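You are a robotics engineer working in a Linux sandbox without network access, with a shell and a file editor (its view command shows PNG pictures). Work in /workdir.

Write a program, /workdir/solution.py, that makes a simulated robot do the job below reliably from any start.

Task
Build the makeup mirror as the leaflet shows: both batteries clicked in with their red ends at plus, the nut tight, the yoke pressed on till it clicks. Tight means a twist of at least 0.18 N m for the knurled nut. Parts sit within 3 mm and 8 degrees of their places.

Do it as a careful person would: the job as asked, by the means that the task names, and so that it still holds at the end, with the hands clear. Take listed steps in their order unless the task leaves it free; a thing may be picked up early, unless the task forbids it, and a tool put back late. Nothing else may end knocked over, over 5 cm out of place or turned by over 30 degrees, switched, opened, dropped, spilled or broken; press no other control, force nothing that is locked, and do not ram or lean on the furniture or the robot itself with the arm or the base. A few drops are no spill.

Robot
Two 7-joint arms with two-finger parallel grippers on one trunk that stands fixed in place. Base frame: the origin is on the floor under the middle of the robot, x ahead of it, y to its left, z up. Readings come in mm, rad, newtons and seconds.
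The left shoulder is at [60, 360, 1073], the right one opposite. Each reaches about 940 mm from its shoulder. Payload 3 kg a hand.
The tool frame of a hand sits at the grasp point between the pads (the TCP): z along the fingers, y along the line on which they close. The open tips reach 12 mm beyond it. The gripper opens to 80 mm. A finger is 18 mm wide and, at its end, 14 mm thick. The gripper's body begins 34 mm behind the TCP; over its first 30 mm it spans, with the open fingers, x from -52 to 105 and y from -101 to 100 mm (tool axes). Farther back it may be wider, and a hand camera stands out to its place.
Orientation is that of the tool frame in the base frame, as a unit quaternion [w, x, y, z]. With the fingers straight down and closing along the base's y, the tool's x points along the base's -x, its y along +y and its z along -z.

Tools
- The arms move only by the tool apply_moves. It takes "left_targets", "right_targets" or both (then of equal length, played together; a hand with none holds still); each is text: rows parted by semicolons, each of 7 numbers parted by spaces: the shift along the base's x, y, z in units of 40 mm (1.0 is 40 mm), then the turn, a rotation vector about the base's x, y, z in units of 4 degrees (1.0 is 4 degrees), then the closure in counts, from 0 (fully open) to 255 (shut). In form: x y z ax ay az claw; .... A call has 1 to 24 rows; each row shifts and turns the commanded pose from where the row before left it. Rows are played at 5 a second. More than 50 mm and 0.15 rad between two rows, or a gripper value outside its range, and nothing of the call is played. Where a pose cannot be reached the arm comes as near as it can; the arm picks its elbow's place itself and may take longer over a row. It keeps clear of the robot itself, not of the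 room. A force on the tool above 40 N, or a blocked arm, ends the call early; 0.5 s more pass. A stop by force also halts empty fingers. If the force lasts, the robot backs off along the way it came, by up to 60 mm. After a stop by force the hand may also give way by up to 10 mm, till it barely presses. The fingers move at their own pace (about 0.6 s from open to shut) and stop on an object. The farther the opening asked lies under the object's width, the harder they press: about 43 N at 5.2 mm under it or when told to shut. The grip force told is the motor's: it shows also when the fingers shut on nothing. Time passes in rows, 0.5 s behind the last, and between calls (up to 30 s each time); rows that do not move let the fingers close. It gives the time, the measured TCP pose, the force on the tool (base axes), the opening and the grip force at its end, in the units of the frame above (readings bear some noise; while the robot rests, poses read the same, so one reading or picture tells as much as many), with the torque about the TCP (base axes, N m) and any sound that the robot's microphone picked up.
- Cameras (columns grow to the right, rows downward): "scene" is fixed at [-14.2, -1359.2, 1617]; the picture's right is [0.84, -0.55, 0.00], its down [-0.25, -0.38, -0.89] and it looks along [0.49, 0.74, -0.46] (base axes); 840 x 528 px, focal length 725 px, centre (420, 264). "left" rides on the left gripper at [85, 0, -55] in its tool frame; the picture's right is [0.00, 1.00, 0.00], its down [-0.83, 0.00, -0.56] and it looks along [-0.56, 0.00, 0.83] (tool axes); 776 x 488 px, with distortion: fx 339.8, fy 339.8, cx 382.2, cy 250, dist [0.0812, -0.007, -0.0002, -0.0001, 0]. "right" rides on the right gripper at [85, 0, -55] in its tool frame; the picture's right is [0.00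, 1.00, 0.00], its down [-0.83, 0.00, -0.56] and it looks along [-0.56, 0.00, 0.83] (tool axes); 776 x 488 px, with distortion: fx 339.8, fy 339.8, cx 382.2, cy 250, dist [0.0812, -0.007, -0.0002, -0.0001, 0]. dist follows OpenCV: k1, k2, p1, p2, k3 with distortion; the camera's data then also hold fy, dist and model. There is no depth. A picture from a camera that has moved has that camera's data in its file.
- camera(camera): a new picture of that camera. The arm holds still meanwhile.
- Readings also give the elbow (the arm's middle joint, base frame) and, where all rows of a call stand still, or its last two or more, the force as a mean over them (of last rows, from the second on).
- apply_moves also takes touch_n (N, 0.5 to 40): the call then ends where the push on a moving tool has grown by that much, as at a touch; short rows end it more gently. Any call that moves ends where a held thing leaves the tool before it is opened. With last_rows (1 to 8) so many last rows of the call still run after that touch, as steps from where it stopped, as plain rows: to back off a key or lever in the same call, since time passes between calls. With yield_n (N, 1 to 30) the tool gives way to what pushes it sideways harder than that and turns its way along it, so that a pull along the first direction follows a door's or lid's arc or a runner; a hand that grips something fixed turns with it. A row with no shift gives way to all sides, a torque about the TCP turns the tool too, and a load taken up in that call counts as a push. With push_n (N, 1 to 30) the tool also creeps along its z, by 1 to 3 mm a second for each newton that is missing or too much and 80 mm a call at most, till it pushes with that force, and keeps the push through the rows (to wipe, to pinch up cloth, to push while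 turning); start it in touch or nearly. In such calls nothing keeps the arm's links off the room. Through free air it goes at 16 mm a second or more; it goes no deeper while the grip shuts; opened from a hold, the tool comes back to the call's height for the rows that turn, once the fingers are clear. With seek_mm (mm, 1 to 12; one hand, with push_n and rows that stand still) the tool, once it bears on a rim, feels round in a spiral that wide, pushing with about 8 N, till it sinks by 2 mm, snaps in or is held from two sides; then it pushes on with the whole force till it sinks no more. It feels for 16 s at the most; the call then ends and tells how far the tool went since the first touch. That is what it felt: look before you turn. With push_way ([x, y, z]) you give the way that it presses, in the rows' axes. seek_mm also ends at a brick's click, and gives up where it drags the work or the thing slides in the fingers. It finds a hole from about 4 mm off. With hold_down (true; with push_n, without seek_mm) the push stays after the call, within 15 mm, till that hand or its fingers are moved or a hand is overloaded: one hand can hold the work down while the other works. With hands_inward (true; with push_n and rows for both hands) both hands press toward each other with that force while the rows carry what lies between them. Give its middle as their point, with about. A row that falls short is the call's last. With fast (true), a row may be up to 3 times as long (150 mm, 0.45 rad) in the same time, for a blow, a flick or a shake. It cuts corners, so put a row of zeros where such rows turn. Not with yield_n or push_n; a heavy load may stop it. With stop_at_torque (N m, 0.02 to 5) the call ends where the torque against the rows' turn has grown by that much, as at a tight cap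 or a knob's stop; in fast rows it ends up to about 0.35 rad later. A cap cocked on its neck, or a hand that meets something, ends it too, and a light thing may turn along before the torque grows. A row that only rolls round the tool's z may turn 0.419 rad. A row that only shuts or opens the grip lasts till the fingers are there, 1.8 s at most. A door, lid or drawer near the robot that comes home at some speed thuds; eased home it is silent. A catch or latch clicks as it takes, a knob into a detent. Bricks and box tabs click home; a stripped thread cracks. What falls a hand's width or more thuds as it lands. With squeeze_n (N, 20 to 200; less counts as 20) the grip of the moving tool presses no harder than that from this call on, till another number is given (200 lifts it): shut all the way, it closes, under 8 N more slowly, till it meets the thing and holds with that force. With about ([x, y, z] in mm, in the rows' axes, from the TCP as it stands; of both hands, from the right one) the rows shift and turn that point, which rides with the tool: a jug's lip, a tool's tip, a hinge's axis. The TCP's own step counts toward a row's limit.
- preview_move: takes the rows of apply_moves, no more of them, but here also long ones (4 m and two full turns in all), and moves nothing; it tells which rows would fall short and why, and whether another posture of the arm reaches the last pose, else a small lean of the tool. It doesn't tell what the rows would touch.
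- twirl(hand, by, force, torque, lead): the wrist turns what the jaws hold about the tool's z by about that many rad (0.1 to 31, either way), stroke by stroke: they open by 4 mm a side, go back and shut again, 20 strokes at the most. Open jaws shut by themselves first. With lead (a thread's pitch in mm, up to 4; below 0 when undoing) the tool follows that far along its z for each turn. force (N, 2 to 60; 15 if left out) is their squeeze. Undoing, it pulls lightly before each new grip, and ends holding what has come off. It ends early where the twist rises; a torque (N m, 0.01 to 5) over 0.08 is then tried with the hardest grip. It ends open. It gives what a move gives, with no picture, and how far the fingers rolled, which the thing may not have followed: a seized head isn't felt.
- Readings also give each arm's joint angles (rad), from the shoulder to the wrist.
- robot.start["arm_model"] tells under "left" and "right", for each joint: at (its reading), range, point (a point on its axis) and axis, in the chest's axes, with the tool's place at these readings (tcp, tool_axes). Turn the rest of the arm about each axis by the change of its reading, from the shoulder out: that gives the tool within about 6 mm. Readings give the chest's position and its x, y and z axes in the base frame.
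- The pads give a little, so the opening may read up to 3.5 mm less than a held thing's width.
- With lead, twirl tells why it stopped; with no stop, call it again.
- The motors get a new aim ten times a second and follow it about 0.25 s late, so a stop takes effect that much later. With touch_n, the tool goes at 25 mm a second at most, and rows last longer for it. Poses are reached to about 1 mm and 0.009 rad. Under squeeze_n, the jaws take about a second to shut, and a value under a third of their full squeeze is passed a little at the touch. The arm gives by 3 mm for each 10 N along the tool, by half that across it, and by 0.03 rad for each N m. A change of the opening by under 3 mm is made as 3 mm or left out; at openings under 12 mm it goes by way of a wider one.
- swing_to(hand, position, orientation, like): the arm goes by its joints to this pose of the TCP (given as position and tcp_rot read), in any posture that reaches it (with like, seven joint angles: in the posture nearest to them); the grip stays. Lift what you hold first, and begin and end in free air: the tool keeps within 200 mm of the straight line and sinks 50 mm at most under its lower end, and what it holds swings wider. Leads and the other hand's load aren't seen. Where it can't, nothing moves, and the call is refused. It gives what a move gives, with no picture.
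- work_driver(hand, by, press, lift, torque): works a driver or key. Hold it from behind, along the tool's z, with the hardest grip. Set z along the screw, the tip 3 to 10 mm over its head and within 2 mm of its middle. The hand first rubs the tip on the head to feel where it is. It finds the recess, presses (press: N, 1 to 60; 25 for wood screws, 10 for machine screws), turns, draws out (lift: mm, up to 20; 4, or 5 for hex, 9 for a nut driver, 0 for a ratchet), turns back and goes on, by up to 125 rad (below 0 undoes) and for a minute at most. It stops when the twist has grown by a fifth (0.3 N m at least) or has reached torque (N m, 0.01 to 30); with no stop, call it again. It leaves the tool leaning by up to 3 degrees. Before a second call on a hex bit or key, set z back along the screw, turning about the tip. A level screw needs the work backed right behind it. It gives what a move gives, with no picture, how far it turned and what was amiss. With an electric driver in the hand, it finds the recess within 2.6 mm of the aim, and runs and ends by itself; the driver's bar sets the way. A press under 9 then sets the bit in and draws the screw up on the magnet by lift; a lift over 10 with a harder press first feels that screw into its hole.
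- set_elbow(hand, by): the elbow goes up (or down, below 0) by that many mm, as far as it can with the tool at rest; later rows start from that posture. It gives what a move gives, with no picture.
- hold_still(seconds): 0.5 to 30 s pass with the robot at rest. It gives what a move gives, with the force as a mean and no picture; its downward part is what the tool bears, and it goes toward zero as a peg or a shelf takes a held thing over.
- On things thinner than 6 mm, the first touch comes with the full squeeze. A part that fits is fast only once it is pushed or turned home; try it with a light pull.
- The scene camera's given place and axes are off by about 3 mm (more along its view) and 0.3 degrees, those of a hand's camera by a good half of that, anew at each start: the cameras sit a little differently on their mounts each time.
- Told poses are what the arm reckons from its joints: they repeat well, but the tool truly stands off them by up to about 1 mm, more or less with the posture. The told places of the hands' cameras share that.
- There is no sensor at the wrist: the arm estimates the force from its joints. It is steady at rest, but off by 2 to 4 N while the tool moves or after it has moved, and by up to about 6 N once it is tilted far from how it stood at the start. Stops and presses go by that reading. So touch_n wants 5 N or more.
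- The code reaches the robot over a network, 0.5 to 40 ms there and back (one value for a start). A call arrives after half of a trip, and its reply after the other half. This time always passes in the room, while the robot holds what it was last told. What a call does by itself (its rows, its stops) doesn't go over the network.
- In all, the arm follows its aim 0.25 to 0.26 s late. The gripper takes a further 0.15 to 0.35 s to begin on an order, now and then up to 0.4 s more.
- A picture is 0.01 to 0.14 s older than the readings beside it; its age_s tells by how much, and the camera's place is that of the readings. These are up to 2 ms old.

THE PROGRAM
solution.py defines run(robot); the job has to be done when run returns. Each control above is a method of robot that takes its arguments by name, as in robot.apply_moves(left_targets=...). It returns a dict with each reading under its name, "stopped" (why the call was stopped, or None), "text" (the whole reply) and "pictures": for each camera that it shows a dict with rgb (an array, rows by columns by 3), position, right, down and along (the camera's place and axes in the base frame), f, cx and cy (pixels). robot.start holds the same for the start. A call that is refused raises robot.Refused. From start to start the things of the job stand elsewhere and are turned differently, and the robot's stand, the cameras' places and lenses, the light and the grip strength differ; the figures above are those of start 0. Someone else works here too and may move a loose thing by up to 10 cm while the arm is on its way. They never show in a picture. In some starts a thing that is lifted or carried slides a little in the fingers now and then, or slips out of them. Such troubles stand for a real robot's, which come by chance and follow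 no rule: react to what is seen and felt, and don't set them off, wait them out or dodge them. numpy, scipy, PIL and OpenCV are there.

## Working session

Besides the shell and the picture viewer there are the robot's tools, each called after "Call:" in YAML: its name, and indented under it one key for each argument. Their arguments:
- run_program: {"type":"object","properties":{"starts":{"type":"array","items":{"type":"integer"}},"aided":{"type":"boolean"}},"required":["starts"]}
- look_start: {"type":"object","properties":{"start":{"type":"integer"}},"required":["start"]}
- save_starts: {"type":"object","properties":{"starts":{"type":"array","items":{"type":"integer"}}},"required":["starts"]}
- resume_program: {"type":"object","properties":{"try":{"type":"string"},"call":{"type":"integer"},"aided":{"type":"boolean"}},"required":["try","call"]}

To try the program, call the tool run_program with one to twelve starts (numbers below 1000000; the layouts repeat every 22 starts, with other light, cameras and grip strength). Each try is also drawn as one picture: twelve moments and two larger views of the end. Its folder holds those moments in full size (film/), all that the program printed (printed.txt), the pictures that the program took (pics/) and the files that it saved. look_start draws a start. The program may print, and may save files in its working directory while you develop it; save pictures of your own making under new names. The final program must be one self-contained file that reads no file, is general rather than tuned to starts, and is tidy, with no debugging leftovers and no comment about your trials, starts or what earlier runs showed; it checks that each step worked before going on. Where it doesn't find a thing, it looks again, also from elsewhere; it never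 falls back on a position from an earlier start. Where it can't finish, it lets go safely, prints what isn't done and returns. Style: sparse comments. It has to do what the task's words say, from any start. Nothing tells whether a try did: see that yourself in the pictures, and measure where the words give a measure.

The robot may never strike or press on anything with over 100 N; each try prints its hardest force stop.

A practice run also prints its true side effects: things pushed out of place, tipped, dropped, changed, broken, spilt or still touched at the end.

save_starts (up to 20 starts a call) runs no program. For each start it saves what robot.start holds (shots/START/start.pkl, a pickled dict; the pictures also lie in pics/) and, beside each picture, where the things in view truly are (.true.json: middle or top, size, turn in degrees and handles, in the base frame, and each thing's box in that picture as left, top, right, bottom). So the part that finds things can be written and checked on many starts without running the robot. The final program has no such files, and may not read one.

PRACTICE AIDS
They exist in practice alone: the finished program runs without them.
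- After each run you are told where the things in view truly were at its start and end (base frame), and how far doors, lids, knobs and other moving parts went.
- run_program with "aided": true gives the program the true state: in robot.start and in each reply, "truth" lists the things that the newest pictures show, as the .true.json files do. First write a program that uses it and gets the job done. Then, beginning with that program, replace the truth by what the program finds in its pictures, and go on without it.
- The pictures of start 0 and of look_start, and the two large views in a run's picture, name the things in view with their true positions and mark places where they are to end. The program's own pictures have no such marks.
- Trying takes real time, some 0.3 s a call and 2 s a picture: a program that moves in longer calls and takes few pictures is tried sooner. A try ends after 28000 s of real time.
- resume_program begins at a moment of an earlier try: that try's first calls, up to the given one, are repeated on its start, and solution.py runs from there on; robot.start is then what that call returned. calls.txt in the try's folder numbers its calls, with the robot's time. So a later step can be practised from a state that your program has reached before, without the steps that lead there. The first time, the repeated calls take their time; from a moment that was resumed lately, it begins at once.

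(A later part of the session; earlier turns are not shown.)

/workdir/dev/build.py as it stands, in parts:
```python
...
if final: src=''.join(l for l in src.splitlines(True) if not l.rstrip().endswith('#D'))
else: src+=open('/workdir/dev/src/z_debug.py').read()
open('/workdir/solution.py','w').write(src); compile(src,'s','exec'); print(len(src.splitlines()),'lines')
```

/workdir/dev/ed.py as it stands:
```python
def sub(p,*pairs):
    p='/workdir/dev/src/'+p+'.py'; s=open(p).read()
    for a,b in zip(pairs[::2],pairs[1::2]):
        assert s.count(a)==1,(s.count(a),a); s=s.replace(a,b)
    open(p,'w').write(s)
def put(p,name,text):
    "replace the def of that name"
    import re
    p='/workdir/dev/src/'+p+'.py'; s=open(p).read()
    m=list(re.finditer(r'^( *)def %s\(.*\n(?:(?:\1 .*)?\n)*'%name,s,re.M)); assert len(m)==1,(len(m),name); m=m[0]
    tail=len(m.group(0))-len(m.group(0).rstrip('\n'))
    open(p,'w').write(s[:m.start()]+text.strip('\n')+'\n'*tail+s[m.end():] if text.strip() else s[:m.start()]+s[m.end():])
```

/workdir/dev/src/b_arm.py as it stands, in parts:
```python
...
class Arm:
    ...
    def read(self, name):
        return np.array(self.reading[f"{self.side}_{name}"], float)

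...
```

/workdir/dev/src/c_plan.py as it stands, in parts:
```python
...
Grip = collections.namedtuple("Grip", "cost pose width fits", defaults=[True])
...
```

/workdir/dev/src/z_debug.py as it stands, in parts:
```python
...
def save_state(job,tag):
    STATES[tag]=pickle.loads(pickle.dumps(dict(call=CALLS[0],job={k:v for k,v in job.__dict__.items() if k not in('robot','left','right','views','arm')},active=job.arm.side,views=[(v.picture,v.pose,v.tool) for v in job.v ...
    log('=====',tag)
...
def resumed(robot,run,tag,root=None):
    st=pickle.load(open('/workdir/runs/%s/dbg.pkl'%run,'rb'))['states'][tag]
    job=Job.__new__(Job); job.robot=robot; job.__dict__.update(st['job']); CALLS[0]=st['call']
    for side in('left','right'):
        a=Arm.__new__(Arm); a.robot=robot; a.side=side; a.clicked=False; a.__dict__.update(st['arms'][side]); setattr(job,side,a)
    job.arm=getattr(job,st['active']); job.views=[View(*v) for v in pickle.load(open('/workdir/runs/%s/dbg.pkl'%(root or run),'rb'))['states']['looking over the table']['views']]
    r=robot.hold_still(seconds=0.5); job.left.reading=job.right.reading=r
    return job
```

Call:
run_program:
  starts: [1,13,16,17,0,5]
  aided: true

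```text
start 1: the program ran to its end; ended at 60 s after 36 calls; force stops 0; side effects: none; picture: runs/031_start1/film.png
truly, at the start (base frame, mm): mirror base middle [669.0, -235.0, 794.0], turned -49.0 degrees; battery cover middle [739.0, -45.0, 759.0], turned 89.0 degrees; column middle [512.0, -134.0, 752.0], turned 14.0 degrees; mirror head middle [798.0, -518.0, 813.0], turned -57.0 degrees; battery middle [575.0, -55.0, 755.0], turned -98.0 degrees; battery middle [619.0, -61.0, 755.0], turned 82.0 degrees; knurled nut middle [547.0, 40.0, 746.0], turned -175.0 degrees; yoke middle [644.0, -562.0, 797.0], turned -73.0 degrees; mirror rest middle [798.0, -518.0, 779.0], turned -57.0 degrees; yoke rest middle [644.0, -562.0, 752.0], turned -73.0 degrees; battery rest middle [597.0, -58.0, 746.0], turned -98.0 degrees
truly, at the end (base frame, mm): mirror base middle [670.0, -235.0, 794.0], turned -69.0 degrees; battery cover middle [739.0, -45.0, 759.0], turned 89.0 degrees; column middle [512.0, -134.0, 752.0], turned 14.0 degrees; mirror head middle [798.0, -518.0, 813.0], turned -57.0 degrees; battery middle [575.0, -55.0, 755.0], turned -98.0 degrees; battery middle [619.0, -61.0, 755.0], turned 82.0 degrees; knurled nut middle [547.0, 40.0, 746.0], turned -175.0 degrees; yoke middle [644.0, -562.0, 797.0], turned -73.0 degrees; battery rest middle [597.0, -58.0, 746.0], turned -98.0 degrees; mirror rest middle [798.0, -518.0, 779.0], turned -57.0 degrees; yoke rest middle [644.0, -562.0, 752.0], turned -73.0 degrees; mirror leaflet middle [1030.0, -10.0, 873.0], turned -86.0 degrees
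readying the base: PicklingError("Can't pickle <class '<run_path>.Grip'>: import of module '<run_path>' failed")
^^^^^^^^^^^^^^^^^^^^^^^^^^^^^^^^^^^^^^^^^^^^^^^^^^^^^^^^^^^^^^^^^^^^^^^^^^^^^^^^^^^^^^^^^^^^^^^^^^^^^^^^^^^^^^^^^^^^^^^^^^^^^^^^^^^^^^^^^^^^^^^^^^^^^^^^^^^^^^^^^^^^^^^^^^^^^^^^^^^^^^^^^^^^^^^^^^^^^^^^^^^^^^^^^^^^^^^^^^^^^^^^^^^^^^^^^^^^^^^^^^^^^^^^^^^^^^^^^^^^^^^^^^^^^^^^^^^^^^^^^^^^^^^^^^^^^^^^^^^
_pickle.PicklingError: Can't pickle <class '<run_path>.Grip'>: import of module '<run_path>' failed

start 13: the program ran to its end; ended at 61 s after 36 calls; force stops 0; side effects: none; picture: runs/031_start13/film.png
truly, at the start (base frame, mm): mirror base middle [781.0, -97.0, 794.0], turned -90.0 degrees; battery cover middle [860.0, 74.0, 759.0], turned 101.0 degrees; column middle [631.0, 170.0, 752.0], turned -17.0 degrees; mirror head middle [842.0, -460.0, 813.0], turned -58.0 degrees; battery middle [633.0, 33.0, 755.0], turned -62.0 degrees; battery middle [672.0, 53.0, 755.0], turned 118.0 degrees; knurled nut middle [678.0, 314.0, 746.0], turned -11.0 degrees; yoke middle [627.0, -371.0, 797.0], turned -58.0 degrees; yoke rest middle [627.0, -371.0, 752.0], turned -58.0 degrees; battery rest middle [653.0, 43.0, 746.0], turned -62.0 degrees
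truly, at the end (base frame, mm): mirror base middle [742.0, -107.0, 794.0], turned -105.0 degrees; battery cover middle [860.0, 74.0, 759.0], turned 101.0 degrees; column middle [631.0, 170.0, 752.0], turned -17.0 degrees; mirror head middle [842.0, -460.0, 813.0], turned -58.0 degrees; battery middle [633.0, 33.0, 755.0], turned -62.0 degrees; battery middle [672.0, 53.0, 755.0], turned 118.0 degrees; knurled nut middle [678.0, 314.0, 746.0], turned -11.0 degrees; yoke middle [627.0, -371.0, 797.0], turned -58.0 degrees; battery rest middle [653.0, 43.0, 746.0], turned -62.0 degrees; yoke rest middle [627.0, -371.0, 752.0], turned -58.0 degrees; mirror rest middle [842.0, -460.0, 779.0], turned -58.0 degrees
readying the base: PicklingError("Can't pickle <class '<run_path>.Grip'>: import of module '<run_path>' failed")
^^^^^^^^^^^^^^^^^^^^^^^^^^^^^^^^^^^^^^^^^^^^^^^^^^^^^^^^^^^^^^^^^^^^^^^^^^^^^^^^^^^^^^^^^^^^^^^^^^^^^^^^^^^^^^^^^^^^^^^^^^^^^^^^^^^^^^^^^^^^^^^^^^^^^^^^^^^^^^^^^^^^^^^^^^^^^^^^^^^^^^^^^^^^^^^^^^^^^^^^^^^^^^^^^^^^^^^^^^^^^^^^^^^^^^^^^^^^^^^^^^^^^^^^^^^^^^^^^^^^^^^^^^^^^^^^^^^^^^^^^^^^^^^^^^^^^^^^^^^
_pickle.PicklingError: Can't pickle <class '<run_path>.Grip'>: import of module '<run_path>' failed

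start 16: the program ran to its end; ended at 67 s after 42 calls; force stops 0; side effects: none; picture: runs/031_start16/film.png
truly, at the start (base frame, mm): mirror base middle [803.0, -191.0, 794.0], turned -25.0 degrees; battery cover middle [805.0, 113.0, 759.0], turned 173.0 degrees; column middle [594.0, -128.0, 752.0], turned 48.0 degrees; mirror head middle [883.0, -429.0, 813.0], turned -120.0 degrees; battery middle [648.0, 1.0, 755.0], turned -81.0 degrees; battery middle [692.0, 8.0, 755.0], turned 99.0 degrees; knurled nut middle [693.0, 161.0, 746.0], turned 55.0 degrees; yoke middle [696.0, -512.0, 797.0], turned -107.0 degrees; battery rest middle [670.0, 5.0, 746.0], turned -81.0 degrees
truly, at the end (base frame, mm): mirror base middle [793.0, -199.0, 794.0], turned -15.0 degrees; battery cover middle [805.0, 113.0, 759.0], turned 173.0 degrees; column middle [594.0, -128.0, 752.0], turned 48.0 degrees; mirror head middle [883.0, -429.0, 813.0], turned -120.0 degrees; battery middle [648.0, 1.0, 755.0], turned -81.0 degrees; battery middle [692.0, 8.0, 755.0], turned 99.0 degrees; knurled nut middle [693.0, 161.0, 746.0], turned 55.0 degrees; yoke middle [696.0, -512.0, 797.0], turned -107.0 degrees; mirror rest middle [883.0, -429.0, 779.0], turned -120.0 degrees; battery rest middle [670.0, 5.0, 746.0], turned -81.0 degrees; yoke rest middle [696.0, -512.0, 752.0], turned -107.0 degrees; mirror leaflet middle [1105.0, -20.0, 873.0], turned -102.0 degrees
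readying the base: PicklingError("Can't pickle <class '<run_path>.Grip'>: import of module '<run_path>' failed")
^^^^^^^^^^^^^^^^^^^^^^^^^^^^^^^^^^^^^^^^^^^^^^^^^^^^^^^^^^^^^^^^^^^^^^^^^^^^^^^^^^^^^^^^^^^^^^^^^^^^^^^^^^^^^^^^^^^^^^^^^^^^^^^^^^^^^^^^^^^^^^^^^^^^^^^^^^^^^^^^^^^^^^^^^^^^^^^^^^^^^^^^^^^^^^^^^^^^^^^^^^^^^^^^^^^^^^^^^^^^^^^^^^^^^^^^^^^^^^^^^^^^^^^^^^^^^^^^^^^^^^^^^^^^^^^^^^^^^^^^^^^^^^^^^^^^^^^^^^^
_pickle.PicklingError: Can't pickle <class '<run_path>.Grip'>: import of module '<run_path>' failed

start 17: the program ran to its end; ended at 59 s after 36 calls; force stops 0; side effects: none; picture: runs/031_start17/film.png
truly, at the start (base frame, mm): mirror base middle [808.0, -117.0, 794.0], turned -160.0 degrees; battery cover middle [803.0, 77.0, 759.0], turned 129.0 degrees; column middle [684.0, 318.0, 752.0], turned 145.0 degrees; mirror head middle [894.0, -333.0, 813.0], turned -116.0 degrees; battery middle [611.0, 38.0, 755.0], turned -67.0 degrees; battery middle [652.0, 55.0, 755.0], turned 113.0 degrees; knurled nut middle [736.0, 288.0, 746.0], turned 11.0 degrees; yoke middle [615.0, -342.0, 797.0], turned -104.0 degrees; yoke rest middle [615.0, -342.0, 752.0], turned -104.0 degrees; battery rest middle [631.0, 47.0, 746.0], turned -67.0 degrees; mirror rest middle [894.0, -333.0, 779.0], turned -116.0 degrees
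truly, at the end (base frame, mm): mirror base middle [788.0, -116.0, 794.0], turned -160.0 degrees; battery cover middle [803.0, 77.0, 759.0], turned 129.0 degrees; column middle [684.0, 318.0, 752.0], turned 145.0 degrees; mirror head middle [894.0, -333.0, 813.0], turned -116.0 degrees; battery middle [611.0, 38.0, 755.0], turned -67.0 degrees; battery middle [652.0, 55.0, 755.0], turned 113.0 degrees; knurled nut middle [736.0, 288.0, 746.0], turned 11.0 degrees; yoke middle [615.0, -342.0, 797.0], turned -104.0 degrees; battery rest middle [631.0, 47.0, 746.0], turned -67.0 degrees; mirror rest middle [894.0, -333.0, 779.0], turned -116.0 degrees; mirror leaflet middle [1023.0, 46.0, 873.0], turned -90.0 degrees; yoke rest middle [615.0, -342.0, 752.0], turned -104.0 degrees
readying the base: PicklingError("Can't pickle <class '<run_path>.Grip'>: import of module '<run_path>' failed")
^^^^^^^^^^^^^^^^^^^^^^^^^^^^^^^^^^^^^^^^^^^^^^^^^^^^^^^^^^^^^^^^^^^^^^^^^^^^^^^^^^^^^^^^^^^^^^^^^^^^^^^^^^^^^^^^^^^^^^^^^^^^^^^^^^^^^^^^^^^^^^^^^^^^^^^^^^^^^^^^^^^^^^^^^^^^^^^^^^^^^^^^^^^^^^^^^^^^^^^^^^^^^^^^^^^^^^^^^^^^^^^^^^^^^^^^^^^^^^^^^^^^^^^^^^^^^^^^^^^^^^^^^^^^^^^^^^^^^^^^^^^^^^^^^^^^^^^^^^^
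_pickle.PicklingError: Can't pickle <class '<run_path>.Grip'>: import of module '<run_path>' failed

start 0: the program ran to its end; ended at 72 s after 42 calls; force stops 0; side effects: none; picture: runs/031_start0/film.png
truly, at the start (base frame, mm): mirror base middle [769.0, -129.0, 794.0], turned 3.0 degrees; battery cover middle [863.0, 87.0, 759.0], turned 119.0 degrees; column middle [647.0, -167.0, 752.0], turned -60.0 degrees; mirror head middle [913.0, -521.0, 813.0], turned -76.0 degrees; battery middle [648.0, 5.0, 755.0], turned -93.0 degrees; battery middle [692.0, 3.0, 755.0], turned 87.0 degrees; knurled nut middle [702.0, 102.0, 746.0], turned 33.0 degrees; yoke middle [637.0, -433.0, 797.0], turned -58.0 degrees; battery rest middle [670.0, 4.0, 746.0], turned -93.0 degrees; yoke rest middle [637.0, -433.0, 752.0], turned -58.0 degrees
truly, at the end (base frame, mm): mirror base middle [769.0, -129.0, 794.0], turned 3.0 degrees; battery cover middle [863.0, 87.0, 759.0], turned 119.0 degrees; column middle [647.0, -167.0, 752.0], turned -60.0 degrees; mirror head middle [913.0, -521.0, 813.0], turned -76.0 degrees; battery middle [648.0, 5.0, 755.0], turned -93.0 degrees; battery middle [770.0, -156.0, 767.0], turned 2.0 degrees; knurled nut middle [702.0, 102.0, 746.0], turned 33.0 degrees; yoke middle [637.0, -433.0, 797.0], turned -58.0 degrees; battery rest middle [670.0, 4.0, 746.0], turned -93.0 degrees; yoke rest middle [637.0, -433.0, 752.0], turned -58.0 degrees; mirror leaflet middle [1103.0, 76.0, 873.0], turned -99.0 degrees; mirror rest middle [913.0, -521.0, 779.0], turned -76.0 degrees
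the first battery: PicklingError("Can't pickle <class '<run_path>.Grip'>: import of module '<run_path>' failed")
^^^^^^^^^^^^^^^^^^^^^^^^^^^^^^^^^^^^^^^^^^^^^^^^^^^^^^^^^^^^^^^^^^^^^^^^^^^^^^^^^^^^^^^^^^^^^^^^^^^^^^^^^^^^^^^^^^^^^^^^^^^^^^^^^^^^^^^^^^^^^^^^^^^^^^^^^^^^^^^^^^^^^^^^^^^^^^^^^^^^^^^^^^^^^^^^^^^^^^^^^^^^^^^^^^^^^^^^^^^^^^^^^^^^^^^^^^^^^^^^^^^^^^^^^^^^^^^^^^^^^^^^^^^^^^^^^^^^^^^^^^^^^^^^^^^^^^^^^^^
_pickle.PicklingError: Can't pickle <class '<run_path>.Grip'>: import of module '<run_path>' failed

start 5: the program ran to its end; ended at 71 s after 44 calls; force stops 0; side effects: none; picture: runs/031_start5/film.png
truly, at the start (base frame, mm): mirror base middle [666.0, -227.0, 794.0], turned -177.0 degrees; battery cover middle [837.0, -140.0, 759.0], turned -176.0 degrees; column middle [763.0, -1.0, 752.0], turned 67.0 degrees; mirror head middle [953.0, -515.0, 813.0], turned -89.0 degrees; battery middle [596.0, -61.0, 755.0], turned -86.0 degrees; battery middle [640.0, -57.0, 755.0], turned 94.0 degrees; knurled nut middle [753.0, 88.0, 746.0], turned -50.0 degrees; yoke middle [733.0, -456.0, 797.0], turned -106.0 degrees; yoke rest middle [733.0, -456.0, 752.0], turned -106.0 degrees; battery rest middle [618.0, -59.0, 746.0], turned -86.0 degrees
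truly, at the end (base frame, mm): mirror base middle [666.0, -227.0, 794.0], turned -177.0 degrees; battery cover middle [837.0, -140.0, 759.0], turned -176.0 degrees; column middle [763.0, -1.0, 752.0], turned 67.0 degrees; mirror head middle [953.0, -515.0, 813.0], turned -89.0 degrees; battery middle [667.0, -254.0, 767.0], turned -177.0 degrees; battery middle [640.0, -57.0, 755.0], turned 94.0 degrees; knurled nut middle [753.0, 88.0, 746.0], turned -50.0 degrees; yoke middle [733.0, -456.0, 797.0], turned -106.0 degrees; battery rest middle [618.0, -59.0, 746.0], turned -86.0 degrees; yoke rest middle [733.0, -456.0, 752.0], turned -106.0 degrees; mirror rest middle [953.0, -515.0, 779.0], turned -89.0 degrees
the first battery: PicklingError("Can't pickle <class '<run_path>.Grip'>: import of module '<run_path>' failed")
^^^^^^^^^^^^^^^^^^^^^^^^^^^^^^^^^^^^^^^^^^^^^^^^^^^^^^^^^^^^^^^^^^^^^^^^^^^^^^^^^^^^^^^^^^^^^^^^^^^^^^^^^^^^^^^^^^^^^^^^^^^^^^^^^^^^^^^^^^^^^^^^^^^^^^^^^^^^^^^^^^^^^^^^^^^^^^^^^^^^^^^^^^^^^^^^^^^^^^^^^^^^^^^^^^^^^^^^^^^^^^^^^^^^^^^^^^^^^^^^^^^^^^^^^^^^^^^^^^^^^^^^^^^^^^^^^^^^^^^^^^^^^^^^^^^^^^^^^^^
_pickle.PicklingError: Can't pickle <class '<run_path>.Grip'>: import of module '<run_path>' failed
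```

```bash
cd /workdir; python3 - <<'E'
import sys; sys.path.insert(0,'dev')
from ed import *
s=open('dev/src/z_debug.py').read()
s=s.replace("job={k:v for k,v in job.__dict__.items() if k not in('robot','left','right','views','arm')}","job={k:(tuple(v) if k=='grip' and v else v) for k,v in job.__dict__.items() if k not in('robot','left','right','views','arm')}")
s=s.replace("CALLS[0]=st['call']\n","CALLS[0]=st['call']; job.grip=job.grip and Grip(*job.grip)\n")
open('dev/src/z_debug.py','w').write(s)
E
cat dev/off.py; dev/mk x1; cat /tmp/mc1.txt
```

```text
import sys,pickle,importlib.util,numpy as np,os
def load(path='/workdir/solution.py'):
    spec=importlib.util.spec_from_file_location('sol',path); m=importlib.util.module_from_spec(spec); sys.modules['sol']=m; spec.loader.exec_module(m)
    m.log=lambda *a: print(*a)
    return m
class Fake:
    Refused=Exception
    def __init__(s,start): s.start=pickle.load(open('/workdir/shots/%d/start.pkl'%start,'rb')); s.truth=[]
def job_of(m,run,tag):
    d=pickle.load(open('/workdir/runs/%s/dbg.pkl'%run,'rb')); st=d['states'][tag]
    j=m.Job(Fake(int(run.split('start')[1])%22)); j.__dict__.update(st['job'])
    for a in (j.left,j.right): a.__dict__.update(st['arms'][a.side])
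    return j
def true_job(m,s):
    import layouts
    L=layouts.layout(s); j=m.Job(Fake(s)); j.wall=520.
    def P(n,z): t=L[n]; return m.frame((*t['centre'][:2],z),m.turn(m.Z,t['yaw']))
    j.loose={'base':P('mirror base',740),'cover':P('battery cover',740),'column':P('column',740),'nut':P('knurled nut',740),'yoke':P('yoke',752),'head':P('mirror head',813),'battery 1':P('b0',755),'battery 2':P('b1',755)}
    j.rests={'yoke':j.loose['yoke'],'head':j.loose['head'],'battery':P('battery rest',755)}
    f='/workdir/dev/leaflets.pkl'
    if os.path.exists(f) and s%22 in pickle.load(open(f,'rb')): j.loose['leaflet']=pickle.load(open(f,'rb'))[s%22]
    return j
1795 lines
028_start11 column 1 FAIL  [ 713. -146.  751.] 39 0s
028_start14 column 1 FAIL  [ 808. -180.  751.] -179 0s
028_start17 column 0 FAIL  [867. -27. 739.] 37 0s
026_start7 column 1 FAIL  [735.  45. 751.] -4 0s
026_start7 column 1 FAIL  [764.  44. 751.] 173 0s
column (0, 'FAIL ') 1 t mean 0.4 max 0.4
column (0, 'w21') 26 t mean 0.5 max 0.6
column (0, 'w21 put w21') 1 t mean 1.5 max 1.5
column (1, 'FAIL ') 4 t mean 0.1 max 0.1
column (1, 'w21') 13 t mean 0.1 max 0.1
column (1, 'w21 put w21') 11 t mean 0.4 max 0.4
028_start13 cover 0 FAIL  [917.  32. 740.] 117 0s
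026_start6 cover 0 FAIL  [918.   1. 740.] 172 0s
cover (0, 'FAIL ') 2 t mean 0.3 max 0.3
cover (0, 'w27') 23 t mean 0.3 max 0.4
cover (0, 'w27 put w27') 3 t mean 1.1 max 1.2
028_start11 yoke 0 FAIL  [ 545. -335.  751.] 89 0s
028_start12 yoke 0 FAIL  [ 579. -200.  751.] -30 2s
028_start13 yoke 0 FAIL  [ 619. -257.  751.] 137 1s
028_start13 yoke 0 FAIL  [ 546. -136.  751.] 86 1s
028_start14 yoke 0 FAIL  [ 728. -408.  751.] -58 4s
028_start14 yoke 0 FAIL  [ 640. -368.  751.] 128 2s
028_start15 yoke 0 FAIL  [ 754. -344.  751.] -93 3s
028_start19 yoke 0 FAIL  [ 643. -219.  751.] -77 3s
028_start19 yoke 0 FAIL  [ 619. -305.  751.] -17 1s
026_start5 yoke 0 FAIL  [ 743. -289.  751.] 20 2s
026_start5 yoke 0 FAIL  [ 774. -357.  751.] -121 2s
026_start6 yoke 0 FAIL  [ 684. -306.  751.] 76 3s
yoke (0, 'FAIL ') 12 t mean 2.0 max 3.5
yoke (0, 'w16 put w21') 16 t mean 1.4 max 4.3
028_start11 head 0 FAIL  [ 819. -341.  748.] 174 0s
028_start11 head 0 FAIL  [ 622. -335.  748.] 26 3s
028_start12 head 0 FAIL  [ 762. -328.  748.] 70 0s
028_start13 head 0 FAIL  [ 752. -259.  748.] 25 3s
028_start14 head 0 FAIL  [ 726. -415.  748.] 133 4s
028_start15 head 0 FAIL w15 put w15 put w15 put [ 752. -282.  748.] 20 6s
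028_start15 head 0 FAIL  [ 755. -329.  748.] -121 0s
028_start17 head 0 FAIL w15 put w15 put w15 put [ 797. -274.  748.] 22 3s
028_start18 head 0 FAIL  [ 804. -351.  748.] -172 0s
028_start18 head 0 FAIL  [ 804. -372.  748.] 169 0s
028_start19 head 0 FAIL  [ 899. -368.  748.] 16 0s
026_start0 head 0 FAIL  [ 763. -284.  748.] -175 2s
026_start0 head 0 FAIL  [ 928. -232.  748.] 102 0s
026_start5 head 0 FAIL  [ 808. -260.  748.] 144 0s
026_start5 head 0 FAIL  [ 874. -375.  748.] -165 1s
026_start7 head 0 FAIL w15 put w15 put w15 put [ 801. -195.  748.] -124 3s
026_start7 head 0 FAIL w15 put w15 put w15 put [ 834. -224.  748.] -91 3s
head (0, 'FAIL ') 13 t mean 1.0 max 3.8
head (0, 'FAIL w15 put w15 put w15 put') 4 t mean 3.9 max 5.9
head (0, 'w15 put w15 put w16') 4 t mean 5.1 max 9.0
head (0, 'w15 put w16') 7 t mean 0.8 max 1.6
```

Call:
run_program:
  starts: [1,13,16,17,0,5]
  aided: true

```text
start 1: the program ran to its end; ended at 510 s after 351 calls; force stops 1, the hardest at 40 N; side effects: none; picture: runs/032_start1/film.png
truly, at the start (base frame, mm): mirror base middle [669.0, -235.0, 794.0], turned -49.0 degrees; battery cover middle [739.0, -45.0, 759.0], turned 89.0 degrees; column middle [512.0, -134.0, 752.0], turned 14.0 degrees; mirror head middle [798.0, -518.0, 813.0], turned -57.0 degrees; battery middle [575.0, -55.0, 755.0], turned -98.0 degrees; battery middle [619.0, -61.0, 755.0], turned 82.0 degrees; knurled nut middle [547.0, 40.0, 746.0], turned -175.0 degrees; yoke middle [644.0, -562.0, 797.0], turned -73.0 degrees; mirror rest middle [798.0, -518.0, 779.0], turned -57.0 degrees; yoke rest middle [644.0, -562.0, 752.0], turned -73.0 degrees; battery rest middle [597.0, -58.0, 746.0], turned -98.0 degrees
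truly, at the end (base frame, mm): mirror base middle [668.0, -238.0, 794.0], turned -35.0 degrees; battery cover middle [668.0, -238.0, 775.0], turned 69.0 degrees; column middle [668.0, -237.0, 807.0], turned -3.0 degrees; mirror head middle [668.0, -238.0, 919.0], turned -35.0 degrees; battery middle [684.0, -216.0, 767.0], turned -36.0 degrees; battery middle [652.0, -260.0, 767.0], turned -34.0 degrees; knurled nut middle [668.0, -238.0, 826.0], turned 89.0 degrees; yoke middle [668.0, -238.0, 880.0], turned -35.0 degrees; yoke rest middle [643.0, -561.0, 752.0], turned -79.0 degrees
readying the base: stopped in row 5 (right hand): the force on the tool passed its limit 
the nut: stopped in row 5 (right hand): the held thing left the tool; the comma
The mirror is built.

start 13: the program ran to its end; ended at 569 s after 383 calls; force stops 1, the hardest at 44 N; side effects: none; picture: runs/032_start13/film.png
truly, at the start (base frame, mm): mirror base middle [781.0, -97.0, 794.0], turned -90.0 degrees; battery cover middle [860.0, 74.0, 759.0], turned 101.0 degrees; column middle [631.0, 170.0, 752.0], turned -17.0 degrees; mirror head middle [842.0, -460.0, 813.0], turned -58.0 degrees; battery middle [633.0, 33.0, 755.0], turned -62.0 degrees; battery middle [672.0, 53.0, 755.0], turned 118.0 degrees; knurled nut middle [678.0, 314.0, 746.0], turned -11.0 degrees; yoke middle [627.0, -371.0, 797.0], turned -58.0 degrees; yoke rest middle [627.0, -371.0, 752.0], turned -58.0 degrees; battery rest middle [653.0, 43.0, 746.0], turned -62.0 degrees
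truly, at the end (base frame, mm): mirror base middle [676.0, -117.0, 794.0], turned -128.0 degrees; battery cover middle [676.0, -117.0, 775.0], turned 49.0 degrees; column middle [676.0, -117.0, 807.0], turned -57.0 degrees; mirror head middle [676.0, -118.0, 919.0], turned 51.0 degrees; knurled nut middle [676.0, -117.0, 826.0], turned -82.0 degrees; yoke middle [676.0, -117.0, 880.0], turned -129.0 degrees; yoke rest middle [626.0, -371.0, 752.0], turned -59.0 degrees
readying the base: the base's turn was not seen
The mirror is built.

start 16: the program ran to its end; ended at 559 s after 371 calls; force stops 0; side effects: none; picture: runs/032_start16/film.png
truly, at the start (base frame, mm): mirror base middle [803.0, -191.0, 794.0], turned -25.0 degrees; battery cover middle [805.0, 113.0, 759.0], turned 173.0 degrees; column middle [594.0, -128.0, 752.0], turned 48.0 degrees; mirror head middle [883.0, -429.0, 813.0], turned -120.0 degrees; battery middle [648.0, 1.0, 755.0], turned -81.0 degrees; battery middle [692.0, 8.0, 755.0], turned 99.0 degrees; knurled nut middle [693.0, 161.0, 746.0], turned 55.0 degrees; yoke middle [696.0, -512.0, 797.0], turned -107.0 degrees; battery rest middle [670.0, 5.0, 746.0], turned -81.0 degrees
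truly, at the end (base frame, mm): mirror base middle [793.0, -197.0, 794.0], turned -31.0 degrees; battery cover middle [793.0, -196.0, 775.0], turned -157.0 degrees; column middle [793.0, -196.0, 807.0], turned 14.0 degrees; mirror head middle [793.0, -196.0, 919.0], turned 149.0 degrees; battery middle [807.0, -174.0, 767.0], turned -32.0 degrees; battery middle [780.0, -220.0, 767.0], turned -30.0 degrees; knurled nut middle [793.0, -197.0, 826.0], turned -25.0 degrees; yoke middle [793.0, -197.0, 880.0], turned -31.0 degrees; yoke rest middle [694.0, -511.0, 752.0], turned -109.0 degrees
the first battery: stopped in row 7 (right hand): the held thing left the tool; the comma
the yoke: stopped in row 5 (right hand): the held thing left the tool; the comma
The mirror is built.

start 17: the program ran to its end; ended at 645 s after 440 calls; force stops 3, the hardest at 43 N; side effects: none; picture: runs/032_start17/film.png
truly, at the start (base frame, mm): mirror base middle [808.0, -117.0, 794.0], turned -160.0 degrees; battery cover middle [803.0, 77.0, 759.0], turned 129.0 degrees; column middle [684.0, 318.0, 752.0], turned 145.0 degrees; mirror head middle [894.0, -333.0, 813.0], turned -116.0 degrees; battery middle [611.0, 38.0, 755.0], turned -67.0 degrees; battery middle [652.0, 55.0, 755.0], turned 113.0 degrees; knurled nut middle [736.0, 288.0, 746.0], turned 11.0 degrees; yoke middle [615.0, -342.0, 797.0], turned -104.0 degrees; yoke rest middle [615.0, -342.0, 752.0], turned -104.0 degrees; battery rest middle [631.0, 47.0, 746.0], turned -67.0 degrees; mirror rest middle [894.0, -333.0, 779.0], turned -116.0 degrees
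truly, at the end (base frame, mm): mirror base middle [789.0, -175.0, 794.0], turned -160.0 degrees; battery cover middle [789.0, -174.0, 775.0], turned 45.0 degrees; column middle [789.0, -175.0, 807.0], turned 93.0 degrees; mirror head middle [789.0, -175.0, 919.0], turned -159.0 degrees; knurled nut middle [789.0, -175.0, 826.0], turned -52.0 degrees; yoke middle [789.0, -175.0, 880.0], turned -159.0 degrees; yoke rest middle [615.0, -342.0, 752.0], turned -106.0 degrees
the first battery: the base is not where it was
The mirror is built.

start 0: the program ran to its end; ended at 669 s after 497 calls; force stops 0; side effects: none; picture: runs/032_start0/film.png
truly, at the start (base frame, mm): mirror base middle [769.0, -129.0, 794.0], turned 3.0 degrees; battery cover middle [863.0, 87.0, 759.0], turned 119.0 degrees; column middle [647.0, -167.0, 752.0], turned -60.0 degrees; mirror head middle [913.0, -521.0, 813.0], turned -76.0 degrees; battery middle [648.0, 5.0, 755.0], turned -93.0 degrees; battery middle [692.0, 3.0, 755.0], turned 87.0 degrees; knurled nut middle [702.0, 102.0, 746.0], turned 33.0 degrees; yoke middle [637.0, -433.0, 797.0], turned -58.0 degrees; battery rest middle [670.0, 4.0, 746.0], turned -93.0 degrees; yoke rest middle [637.0, -433.0, 752.0], turned -58.0 degrees
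truly, at the end (base frame, mm): mirror base middle [766.0, -180.0, 794.0], turned -10.0 degrees; battery cover middle [767.0, -181.0, 775.0], turned -159.0 degrees; column middle [766.0, -180.0, 807.0], turned -70.0 degrees; mirror head middle [767.0, -180.0, 919.0], turned -8.0 degrees; battery middle [771.0, -154.0, 767.0], turned -8.0 degrees; battery middle [762.0, -207.0, 767.0], turned -10.0 degrees; knurled nut middle [766.0, -180.0, 826.0], turned -49.0 degrees; yoke middle [766.0, -180.0, 880.0], turned -8.0 degrees; yoke rest middle [636.0, -434.0, 752.0], turned -63.0 degrees
the first battery: the base is not where it was
the first battery: a pose was out of reach
the first battery: the battery is not where it was
putting the head's rest back: there is no free way
putting the head's rest back: there is no free way
putting the head's rest back: there is no free way
putting the head's rest back: there is no free way
putting the head's rest back: there is no free way
putting the head's rest back: there is no free way
putting the head's rest back: there is no free way
putting the head's rest back: there is no free way
putting the head's rest back: there is no free way
putting the head's rest back: there is no free way
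Not done: putting the head's rest back

start 5: the program ran to its end; ended at 537 s after 350 calls; force stops 0; side effects: none; picture: runs/032_start5/film.png
truly, at the start (base frame, mm): mirror base middle [666.0, -227.0, 794.0], turned -177.0 degrees; battery cover middle [837.0, -140.0, 759.0], turned -176.0 degrees; column middle [763.0, -1.0, 752.0], turned 67.0 degrees; mirror head middle [953.0, -515.0, 813.0], turned -89.0 degrees; battery middle [596.0, -61.0, 755.0], turned -86.0 degrees; battery middle [640.0, -57.0, 755.0], turned 94.0 degrees; knurled nut middle [753.0, 88.0, 746.0], turned -50.0 degrees; yoke middle [733.0, -456.0, 797.0], turned -106.0 degrees; yoke rest middle [733.0, -456.0, 752.0], turned -106.0 degrees; battery rest middle [618.0, -59.0, 746.0], turned -86.0 degrees
truly, at the end (base frame, mm): mirror base middle [665.0, -224.0, 794.0], turned -179.0 degrees; battery cover middle [665.0, -223.0, 775.0], turned 141.0 degrees; column middle [665.0, -224.0, 807.0], turned -18.0 degrees; mirror head middle [664.0, -224.0, 919.0], turned 1.0 degrees; battery middle [666.0, -251.0, 767.0], turned -178.0 degrees; battery middle [664.0, -197.0, 767.0], turned -178.0 degrees; knurled nut middle [665.0, -224.0, 826.0], turned 169.0 degrees; yoke middle [665.0, -224.0, 880.0], turned -179.0 degrees; yoke rest middle [732.0, -456.0, 752.0], turned -107.0 degrees
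putting the head's rest back: a pose was out of reach
putting the head's rest back: the head's rest is out of reach
putting the head's rest back: the head's rest is out of reach
putting the head's rest back: the head's rest is out of reach
putting the head's rest back: the head's rest is out of reach
putting the head's rest back: the head's rest is out of reach
putting the head's rest back: the head's rest is out of reach
putting the head's rest back: the head's rest is out of reach
putting the head's rest back: the head's rest is out of reach
putting the head's rest back: the head's rest is out of reach
Not done: putting the head's rest back
```

```bash
cd /workdir; dev/lg 032_start1 '=====.looking' 200 | head -24; echo; echo; grep -n "=====" runs/032_start0/log.txt | tail -3; dev/lg 032_start0 '===== the mirror head' 200 | head -20; echo;  dev/lg 032_start5 '===== the mirror head' 200 | head -40
```

```text
[8] ===== looking over the table
[9] way False 0 32 [1030. 1028. 1011.  991.  971.  951.  934.]
[10]   mv r t37 13 (690.3 -228.5 931.4) y12 e (-0.3 0.9 -0.0) 0.3 F (0.5 1.0 0.5) Tz 0.28 w80.1  
[11] look r base (669 -235 794) y-49 t0
[11] turn 0.72 base (668.6 -234.5 740.4) -47.7 err (-0.5 0.2 0.9) yaw 1.3
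[11] measure 0.86 base (668.6 -234.5 740.5) -48.5 err (-0.4 0.2 1.0) yaw 0.5
[11] base goes by 0.0 0.0 -20.0
[13] plan right base 1.2 w 11.8 yaw 12 tilt 0 yaw -8 tilt 0
[14] way False 0 32 [931. 928. 907.]
[15]   mv r t40 6 (668.5 -235.0 894.4) y12 e (-0.1 -0.1 -0.1) 0.2 F (3.1 -0.6 1.6) Tz 0.15 w80.1  
[16] look r base (669 -235 794) y-49 t0
[16] measure 0.78 base (669.3 -235.0 740.1) -48.4 err (0.1 0.2 0.6) yaw 0.6
[17]   mv r t41 5 (669.6 -235.0 846.3) y12 e (0.3 0.3 -0.2) 0.2 F (2.4 1.4 0.3) Tz 0.12 w80.1  
[18] look r base (669 -235 794) y-49 t0
[18] measure 0.77 base (669.0 -234.5 739.8) -48.6 err (-0.1 0.5 0.3) yaw 0.4
[19]   mv r t43 2 (669.5 -235.0 846.1) y11 e (-0.1 0.0 -0.2) 0.5 F (3.2 2.3 0.0) Tz 0.16 w39.9  
[20]   mv r t45 7 (669.7 -234.9 824.7) y11 e (0.7 -0.1 0.2) 0.1 F (3.5 1.6 0.1) Tz 0.20 w39.9 touch_n=10 
[21]   mv r t46 2 (669.5 -233.8 824.7) y12 e (-0.2 1.1 0.0) 0.2 F (2.7 5.0 1.4) Tz 0.12 w11.5  
[22]   mv r t47 5 (670.2 -234.0 842.9) y12 e (0.7 -0.2 -6.8) 0.1 F (2.7 2.5 0.6) Tz 0.22 w14.3  ['stopped in row 5: the force on the tool passed its limit at 40 N (the readings are from after the stop
[22] TROUBLE readying the base stopped in row 5: the force on the tool passed its limit at 40 N (the readings are from after the stop); the commanded pose is now the measured one
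[24]   mv r t50 5 (669.9 -233.9 871.5) y12 e (-0.4 0.2 -0.5) 0.0 F (1.9 1.5 -8.0) Tz -0.04 w10.8  
[25] look r base (669 -234 822) y-49 t0
[25] hold base 0.22 0.77 (2.4 -0.5 3.9 0.1 0.5 1.3) (1.3 -0.5 20.1 0.2 -0.0 0.1)
[25] held base (668.6 -233.9 766.6) -48.5 err (-0.6 -0.0 -0.9) yaw 0.5


488:[358] ===== the yoke
565:[414] ===== the mirror head
596:[494] ===== gave up
[414] ===== the mirror head
[419] preview right hand would fall short: row 14, 15, 16, 17, 18, 19, 20, 21 (row 14: joint 2, 7 at its end (1 is at the shoulder); short by 19.0 mm and 0.332 rad; another posture of the arm reaches 
[420] TROUBLE putting the head's rest back there is no free way
[422]   mv r t612 2 (733.9 -179.9 1002.4) y172 e (0.0 0.0 0.0) 0.0 F (1.0 -0.3 -2.6) Tz -0.05 w80.1  
[427] preview right hand would fall short: row 14, 15, 16, 17, 18, 19, 20, 21 (row 14: joint 2, 7 at its end (1 is at the shoulder); short by 19.0 mm and 0.332 rad; another posture of the arm reaches 
[428] TROUBLE putting the head's rest back there is no free way
[430]   mv r t617 2 (733.9 -179.9 1002.4) y172 e (0.0 0.0 0.0) 0.0 F (0.9 -0.2 -2.7) Tz -0.08 w80.1  
[435] preview right hand would fall short: row 14, 15, 16, 17, 18, 19, 20, 21 (row 14: joint 2, 7 at its end (1 is at the shoulder); short by 19.0 mm and 0.332 rad; another posture of the arm reaches 
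[436] TROUBLE putting the head's rest back there is no free way
[438]   mv r t622 2 (733.9 -179.9 1002.4) y172 e (0.0 0.0 0.0) 0.0 F (1.0 -0.2 -2.6) Tz -0.05 w80.1  
[443] preview right hand would fall short: row 14, 15, 16, 17, 18, 19, 20, 21 (row 14: joint 2, 7 at its end (1 is at the shoulder); short by 19.0 mm and 0.332 rad; another posture of the arm reaches 
[444] TROUBLE putting the head's rest back there is no free way
[446]   mv r t628 2 (733.9 -179.9 1002.4) y172 e (0.0 0.0 0.0) 0.0 F (0.9 -0.2 -2.6) Tz -0.07 w80.1  
[451] preview right hand would fall short: row 14, 15, 16, 17, 18, 19, 20, 21 (row 14: joint 2, 7 at its end (1 is at the shoulder); short by 19.0 mm and 0.332 rad; another posture of the arm reaches 
[452] TROUBLE putting the head's rest back there is no free way
[454]   mv r t634 2 (733.9 -179.9 1002.4) y172 e (0.0 0.0 0.0) 0.0 F (0.9 -0.1 -2.6) Tz -0.06 w80.1  
[459] preview right hand would fall short: row 14, 15, 16, 17, 18, 19, 20, 21 (row 14: joint 2, 7 at its end (1 is at the shoulder); short by 19.0 mm and 0.332 rad; another posture of the arm reaches 
[460] TROUBLE putting the head's rest back there is no free way
[462]   mv r t639 2 (733.9 -179.9 1002.4) y172 e (0.0 0.0 0.0) 0.0 F (0.8 -0.1 -2.6) Tz -0.08 w80.1  
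[467] preview right hand would fall short: row 14, 15, 16, 17, 18, 19, 20, 21 (row 14: joint 2, 7 at its end (1 is at the shoulder); short by 19.0 mm and 0.332 rad; another posture of the arm reaches 

[296] ===== the mirror head
[297] way False 0 17 [1011. 1008.  999.  990.  969.  975.  966.  950.  905.  905.  905.  905.
  905.]
[299]   mv r t470 30 (805.6 -429.7 804.1) y-179 e (-0.7 1.8 -0.3) 0.2 F (1.1 -0.3 -0.1) Tz 0.15 w80.0  
[300] look r 
[300] measure 0.76 head rest (846.6 -499.2 811.4) 90.8 [([848.0, -498.0, 779.0], -89.0, 0)]
[301]   mv r t472 5 (820.5 -432.0 786.3) y-179 e (0.2 -0.9 0.5) 0.1 F (1.3 -0.1 -0.3) Tz 0.16 w26.7  
[302]   mv r t474 7 (832.7 -430.4 769.4) y-179 e (0.1 0.5 -0.6) 0.1 F (2.6 -0.4 0.7) Tz 0.16 w26.7 touch_n=10 
[303]   mv r t475 2 (832.6 -430.4 769.4) y-179 e (-0.1 0.0 0.0) 0.1 F (0.4 -1.7 1.2) Tz 0.18 w16.8  
[304]   mv r t477 16 (869.8 -436.0 769.3) y-179 e (-66.6 10.8 -1.2) 0.3 F (2.3 0.0 -0.5) Tz 0.18 w16.8  
[305]   mv r t478 11 (872.4 -436.4 771.5) y-179 e (-64.0 10.4 1.0) 0.3 F (2.0 0.3 -2.7) Tz 0.01 w16.8  
[306]   mv r t479 11 (874.0 -437.2 771.8) y-179 e (-62.4 9.6 1.3) 0.7 F (1.1 -0.4 -2.5) Tz 0.11 w16.8  
[307]   mv r t481 2 (874.0 -437.1 771.7) y-179 e (0.0 0.1 -0.1) 0.6 F (1.8 -0.8 -0.5) Tz 0.13 w26.9  
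[308]   mv r t483 7 (846.5 -437.5 806.9) y-179 e (0.5 0.0 -0.1) 0.0 F (2.3 0.3 -0.5) Tz 0.09 w26.9  
[308] TROUBLE putting the head's rest back a pose was out of reach
[310]   mv r t486 2 (846.5 -437.6 806.7) y-179 e (0.0 0.0 0.0) 0.0 F (2.3 0.2 -0.5) Tz 0.09 w40.7  
[311]   mv r t488 5 (846.4 -437.6 836.8) y-179 e (-0.1 0.0 0.1) 0.0 F (1.5 0.0 -0.5) Tz 0.05 w40.7  
[312] preview right hand would fall short: row 2, 3, 4, 5, 6, 7 (row 2: joint 7 at its end (1 is at the shoulder); short by 52.0 mm and 0.0 rad; another posture of the arm reaches the last pose)
[313] preview right hand would fall short: row 2, 3, 4, 8, 9, 10, 11, 12, 13, 14, 15, 16, 17, 18, 19 (row 2: joint 7 at its end (1 is at the shoulder); short by 6.0 mm and 0.0 rad; another posture of 
[314] preview right hand would fall short: row 2, 3, 4, 9, 10, 11, 12, 13, 14, 15, 16, 17, 18, 19, 20, 21, 22, 23, 24 (row 2: joint 7 at its end (1 is at the shoulder); short by 6.0 mm and 0.0 rad; an
[315] preview right hand would fall short: row 2, 3, 4, 5, 6, 7, 8, 9, 10, 11, 12, 13, 14, 15, 16 (row 2: joint 7 at its end (1 is at the shoulder); short by 6.0 mm and 0.0 rad; another posture of the
[316] preview right hand would fall short: row 2, 3 (row 2: joint 7 at its end (1 is at the shoulder); short by 40.0 mm and 0.0 rad; another posture of the arm reaches the last pose)
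[317] preview right hand would fall short: row 2, 3 (row 2: joint 7 at its end (1 is at the shoulder); short by 40.0 mm and 0.0 rad; another posture of the arm reaches the last pose)
[317] way poor [-56, 0]
[319]   mv r t494 44 (819.1 -460.5 965.4) y-88 e (24.6 30.3 -15.6) 79.0 F (0.1 -0.6 0.0) Tz -0.13 w79.8  
[320]   mv r t498 13 (794.6 -492.0 980.8) y-10 e (0.1 -1.2 -0.2) 0.4 F (-0.3 0.6 0.2) Tz 0.02 w79.8  
[321] look r 
[322] way False 0 32 [981. 980. 978. 974. 971. 969.]
[323]   mv r t501 11 (786.8 -571.4 968.2) y50 e (-0.1 0.1 0.0) 0.5 F (1.0 -0.1 -0.7) Tz 0.10 w79.8  
[324] look r 
[324] sightings head rest 0.63 (890.0 -503.3 812.2) z1.0 0.23 (889.9 -527.9 812.3) z1.0 0.21 (889.6 -463.5 812.4) z1.0
[325] way False 0 32 [968. 968. 964. 961. 957. 953. 950. 946. 942. 939.]
[326]   mv r t506 19 (858.9 -422.0 937.4) y-70 e (-0.7 0.9 -1.1) 0.4 F (0.1 1.0 -0.2) Tz -0.12 w79.8  
[327] look r 
[327] confirm 0.51 0.52
[327] note head rest (888.7 -503.7 814.0) 90.4 [([889.0, -503.0, 779.0], -89.0, 0)]
[327] TROUBLE putting the head's rest back the head's rest is out of reach
[329]   mv r t509 2 (858.9 -422.1 937.3) y-70 e (0.0 0.0 0.0) 0.0 F (0.1 0.9 -0.1) Tz -0.11 w79.8  
[330]   mv r t510 5 (858.7 -422.6 967.9) y-70 e (-0.2 -0.5 0.6) 0.0 F (1.4 0.5 -1.4) Tz -0.26 w79.8  
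[330] TROUBLE putting the head's rest back the head's rest is out of reach
```

```bash
cd /workdir; ls runs/ | grep 032; dev/sm 032 "TROUBLE|poor|preview|real time"; cat /tmp/mc1.txt | tail -3
```

```text
032_start0
032_start1
032_start13
032_start16
032_start17
032_start5
== 032_start0
[29] TROUBLE the first battery the base is not where it was; [40] TROUBLE the first battery a pose was out of reach; [56] TROUBLE the first battery the battery is not where it was; [376] preview right hand would fall short: row 6, 7, 8, 9, 10, 11, 12, 13, 14, 15, 16 (row 6: joint 7 at its e; [377] preview right hand would fall short: row 3, 4, 5, 6, 7, 8, 9, 10, 11, 12, 13, 14, 15 (row 3: joint 7 at ; [378] preview right hand would fall short: row 6, 7, 8, 9, 10, 11, 12, 13, 14, 15 (row 6: joint 7 at its end (; [379] preview right hand would fall short: row 3, 4, 5, 6, 7, 8, 9, 10, 11, 12, 13, 14 (row 3: joint 7 at its ; [380] preview right hand would fall short: row 6, 7, 8, 9, 10, 11, 12, 13, 14, 15, 16, 17, 18, 19 (row 6: join; [381] preview right hand would fall short: row 6, 7, 8, 9, 10, 11, 12, 13, 14, 15, 16 (row 6: joint 7 at its e; [382] preview right hand would fall short: row 3, 4, 5, 6, 7, 8, 9, 10, 11, 12, 13, 14 (row 3: joint 7 at its ; [383] preview right hand would fall short: row 9, 10, 11, 12, 13, 14, 15, 16, 17, 18, 19, 20, 21 (row 9: joint; [384] preview right hand would fall short: row 10, 11, 12, 13, 14, 15, 16 (row 10: joint 5, 6 at its end (1 is; [385] preview right hand would fall short: row 12, 13, 14, 15, 16, 17, 18 (row 12: joint 5, 6 at its end (1 is; [419] preview right hand would fall short: row 14, 15, 16, 17, 18, 19, 20, 21 (row 14: joint 2, 7 at its end (; [420] TROUBLE putting the head's rest back there is no free way; [427] preview right hand would fall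 short: row 14, 15, 16, 17, 18, 19, 20, 21 (row 14: joint 2, 7 at its end (; [428] TROUBLE putting the head's rest back there is no free way; [435] preview right hand would fall short: row 14, 15, 16, 17, 18, 19, 20, 21 (row 14: joint 2, 7 at its end (; [436] TROUBLE putting the head's rest back there is no free way; [443] preview right hand would fall short: row 14, 15, 16, 17, 18, 19, 20, 21 (row 14: joint 2, 7 at its end (; [444] TROUBLE putting the head's rest back there is no free way; [451] preview right hand would fall short: row 14, 15, 16, 17, 18, 19, 20, 21 (row 14: joint 2, 7 at its end (; [452] TROUBLE putting the head's rest back there is no free way; [459] preview right hand would fall short: row 14, 15, 16, 17, 18, 19, 20, 21 (row 14: joint 2, 7 at its end (; [460] TROUBLE putting the head's rest back there is no free way; [467] preview right hand would fall short: row 14, 15, 16, 17, 18, 19, 20, 21 (row 14: joint 2, 7 at its end (; [468] TROUBLE putting the head's rest back there is no free way; [475] preview right hand would fall short: row 14, 15, 16, 17, 18, 19, 20, 21 (row 14: joint 2, 7 at its end (; [476] TROUBLE putting the head's rest back there is no free way; [483] preview right hand would fall short: row 14, 15, 16, 17, 18, 19, 20, 21 (row 14: joint 2, 7 at its end (; [484] TROUBLE putting the head's rest back there is no free way; [491] preview right hand would fall short: row 14, 15, 16, 17, 18, 19, 20, 21 (row 14: joint 2, 7 at its end (; [492] TROUBLE putting the head's rest back there is no free way; [497] real time 839;
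== 032_start1
[22] TROUBLE readying the base stopped in row 5 (right hand): the force on the tool passed its limit at 40 N (; [187] TROUBLE the nut stopped in row 5 (right hand): the held thing left the tool; the commanded pose is now t; [351] real time 660;
== 032_start13
[46] TROUBLE readying the base the base's turn was not seen; [383] real time 665;
== 032_start16
[59] TROUBLE the first battery stopped in row 7 (right hand): the held thing left the tool; the commanded pose; [296] TROUBLE the yoke stopped in row 5 (right hand): the held thing left the tool; the commanded pose is now ; [371] real time 682;
== 032_start17
[67] TROUBLE the first battery the base is not where it was; [440] real time 766;
== 032_start5
[268] preview right hand would fall short: row 10, 11, 12, 13, 14 (row 10: joint 7 at its end (1 is at the sho; [269] preview right hand would fall short: row 6, 7, 8, 9, 10, 11, 12, 13, 14, 15 (row 6: joint 7 at its end (; [270] preview right hand would fall short: row 10, 11, 12, 13, 14 (row 10: joint 7 at its end (1 is at the sho; [271] preview right hand would fall short: row 4, 5, 6, 7, 8, 9, 10, 11, 12 (row 4: joint 7 at its end (1 is a; [272] preview right hand would fall short: row 10, 11, 12, 13, 14, 15, 16 (row 10: joint 7 at its end (1 is at; [308] TROUBLE putting the head's rest back a pose was out of reach; [312] preview right hand would fall short: row 2, 3, 4, 5, 6, 7 (row 2: joint 7 at its end (1 is at the should; [313] preview right hand would fall short: row 2, 3, 4, 8, 9, 10, 11, 12, 13, 14, 15, 16, 17, 18, 19 (row 2: j; [314] preview right hand would fall short: row 2, 3, 4, 9, 10, 11, 12, 13, 14, 15, 16, 17, 18, 19, 20, 21, 22,; [315] preview right hand would fall short: row 2, 3, 4, 5, 6, 7, 8, 9, 10, 11, 12, 13, 14, 15, 16 (row 2: join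; [316] preview right hand would fall short: row 2, 3 (row 2: joint 7 at its end (1 is at the shoulder); short b; [317] preview right hand would fall short: row 2, 3 (row 2: joint 7 at its end (1 is at the shoulder); short b; [317] way poor [-56, 0]; [327] TROUBLE putting the head's rest back the head's rest is out of reach; [330] TROUBLE putting the head's rest back the head's rest is out of reach; [333] TROUBLE putting the head's rest back the head's rest is out of reach; [336] TROUBLE putting the head's rest back the head's rest is out of reach; [338] TROUBLE putting the head's rest back the head's rest is out of reach; [340] TROUBLE putting the head's rest back the head's rest is out of reach; [342] TROUBLE putting the head's rest back the head's rest is out of reach; [344] TROUBLE putting the head's rest back the head's rest is out of reach; [346] TROUBLE putting the head's rest back the head's rest is out of reach; [350] real time 686;
head (0, 'FAIL w15 put w15 put w15 put') 4 t mean 3.9 max 5.9
head (0, 'w15 put w15 put w16') 4 t mean 5.1 max 9.0
head (0, 'w15 put w16') 7 t mean 0.8 max 1.6
```

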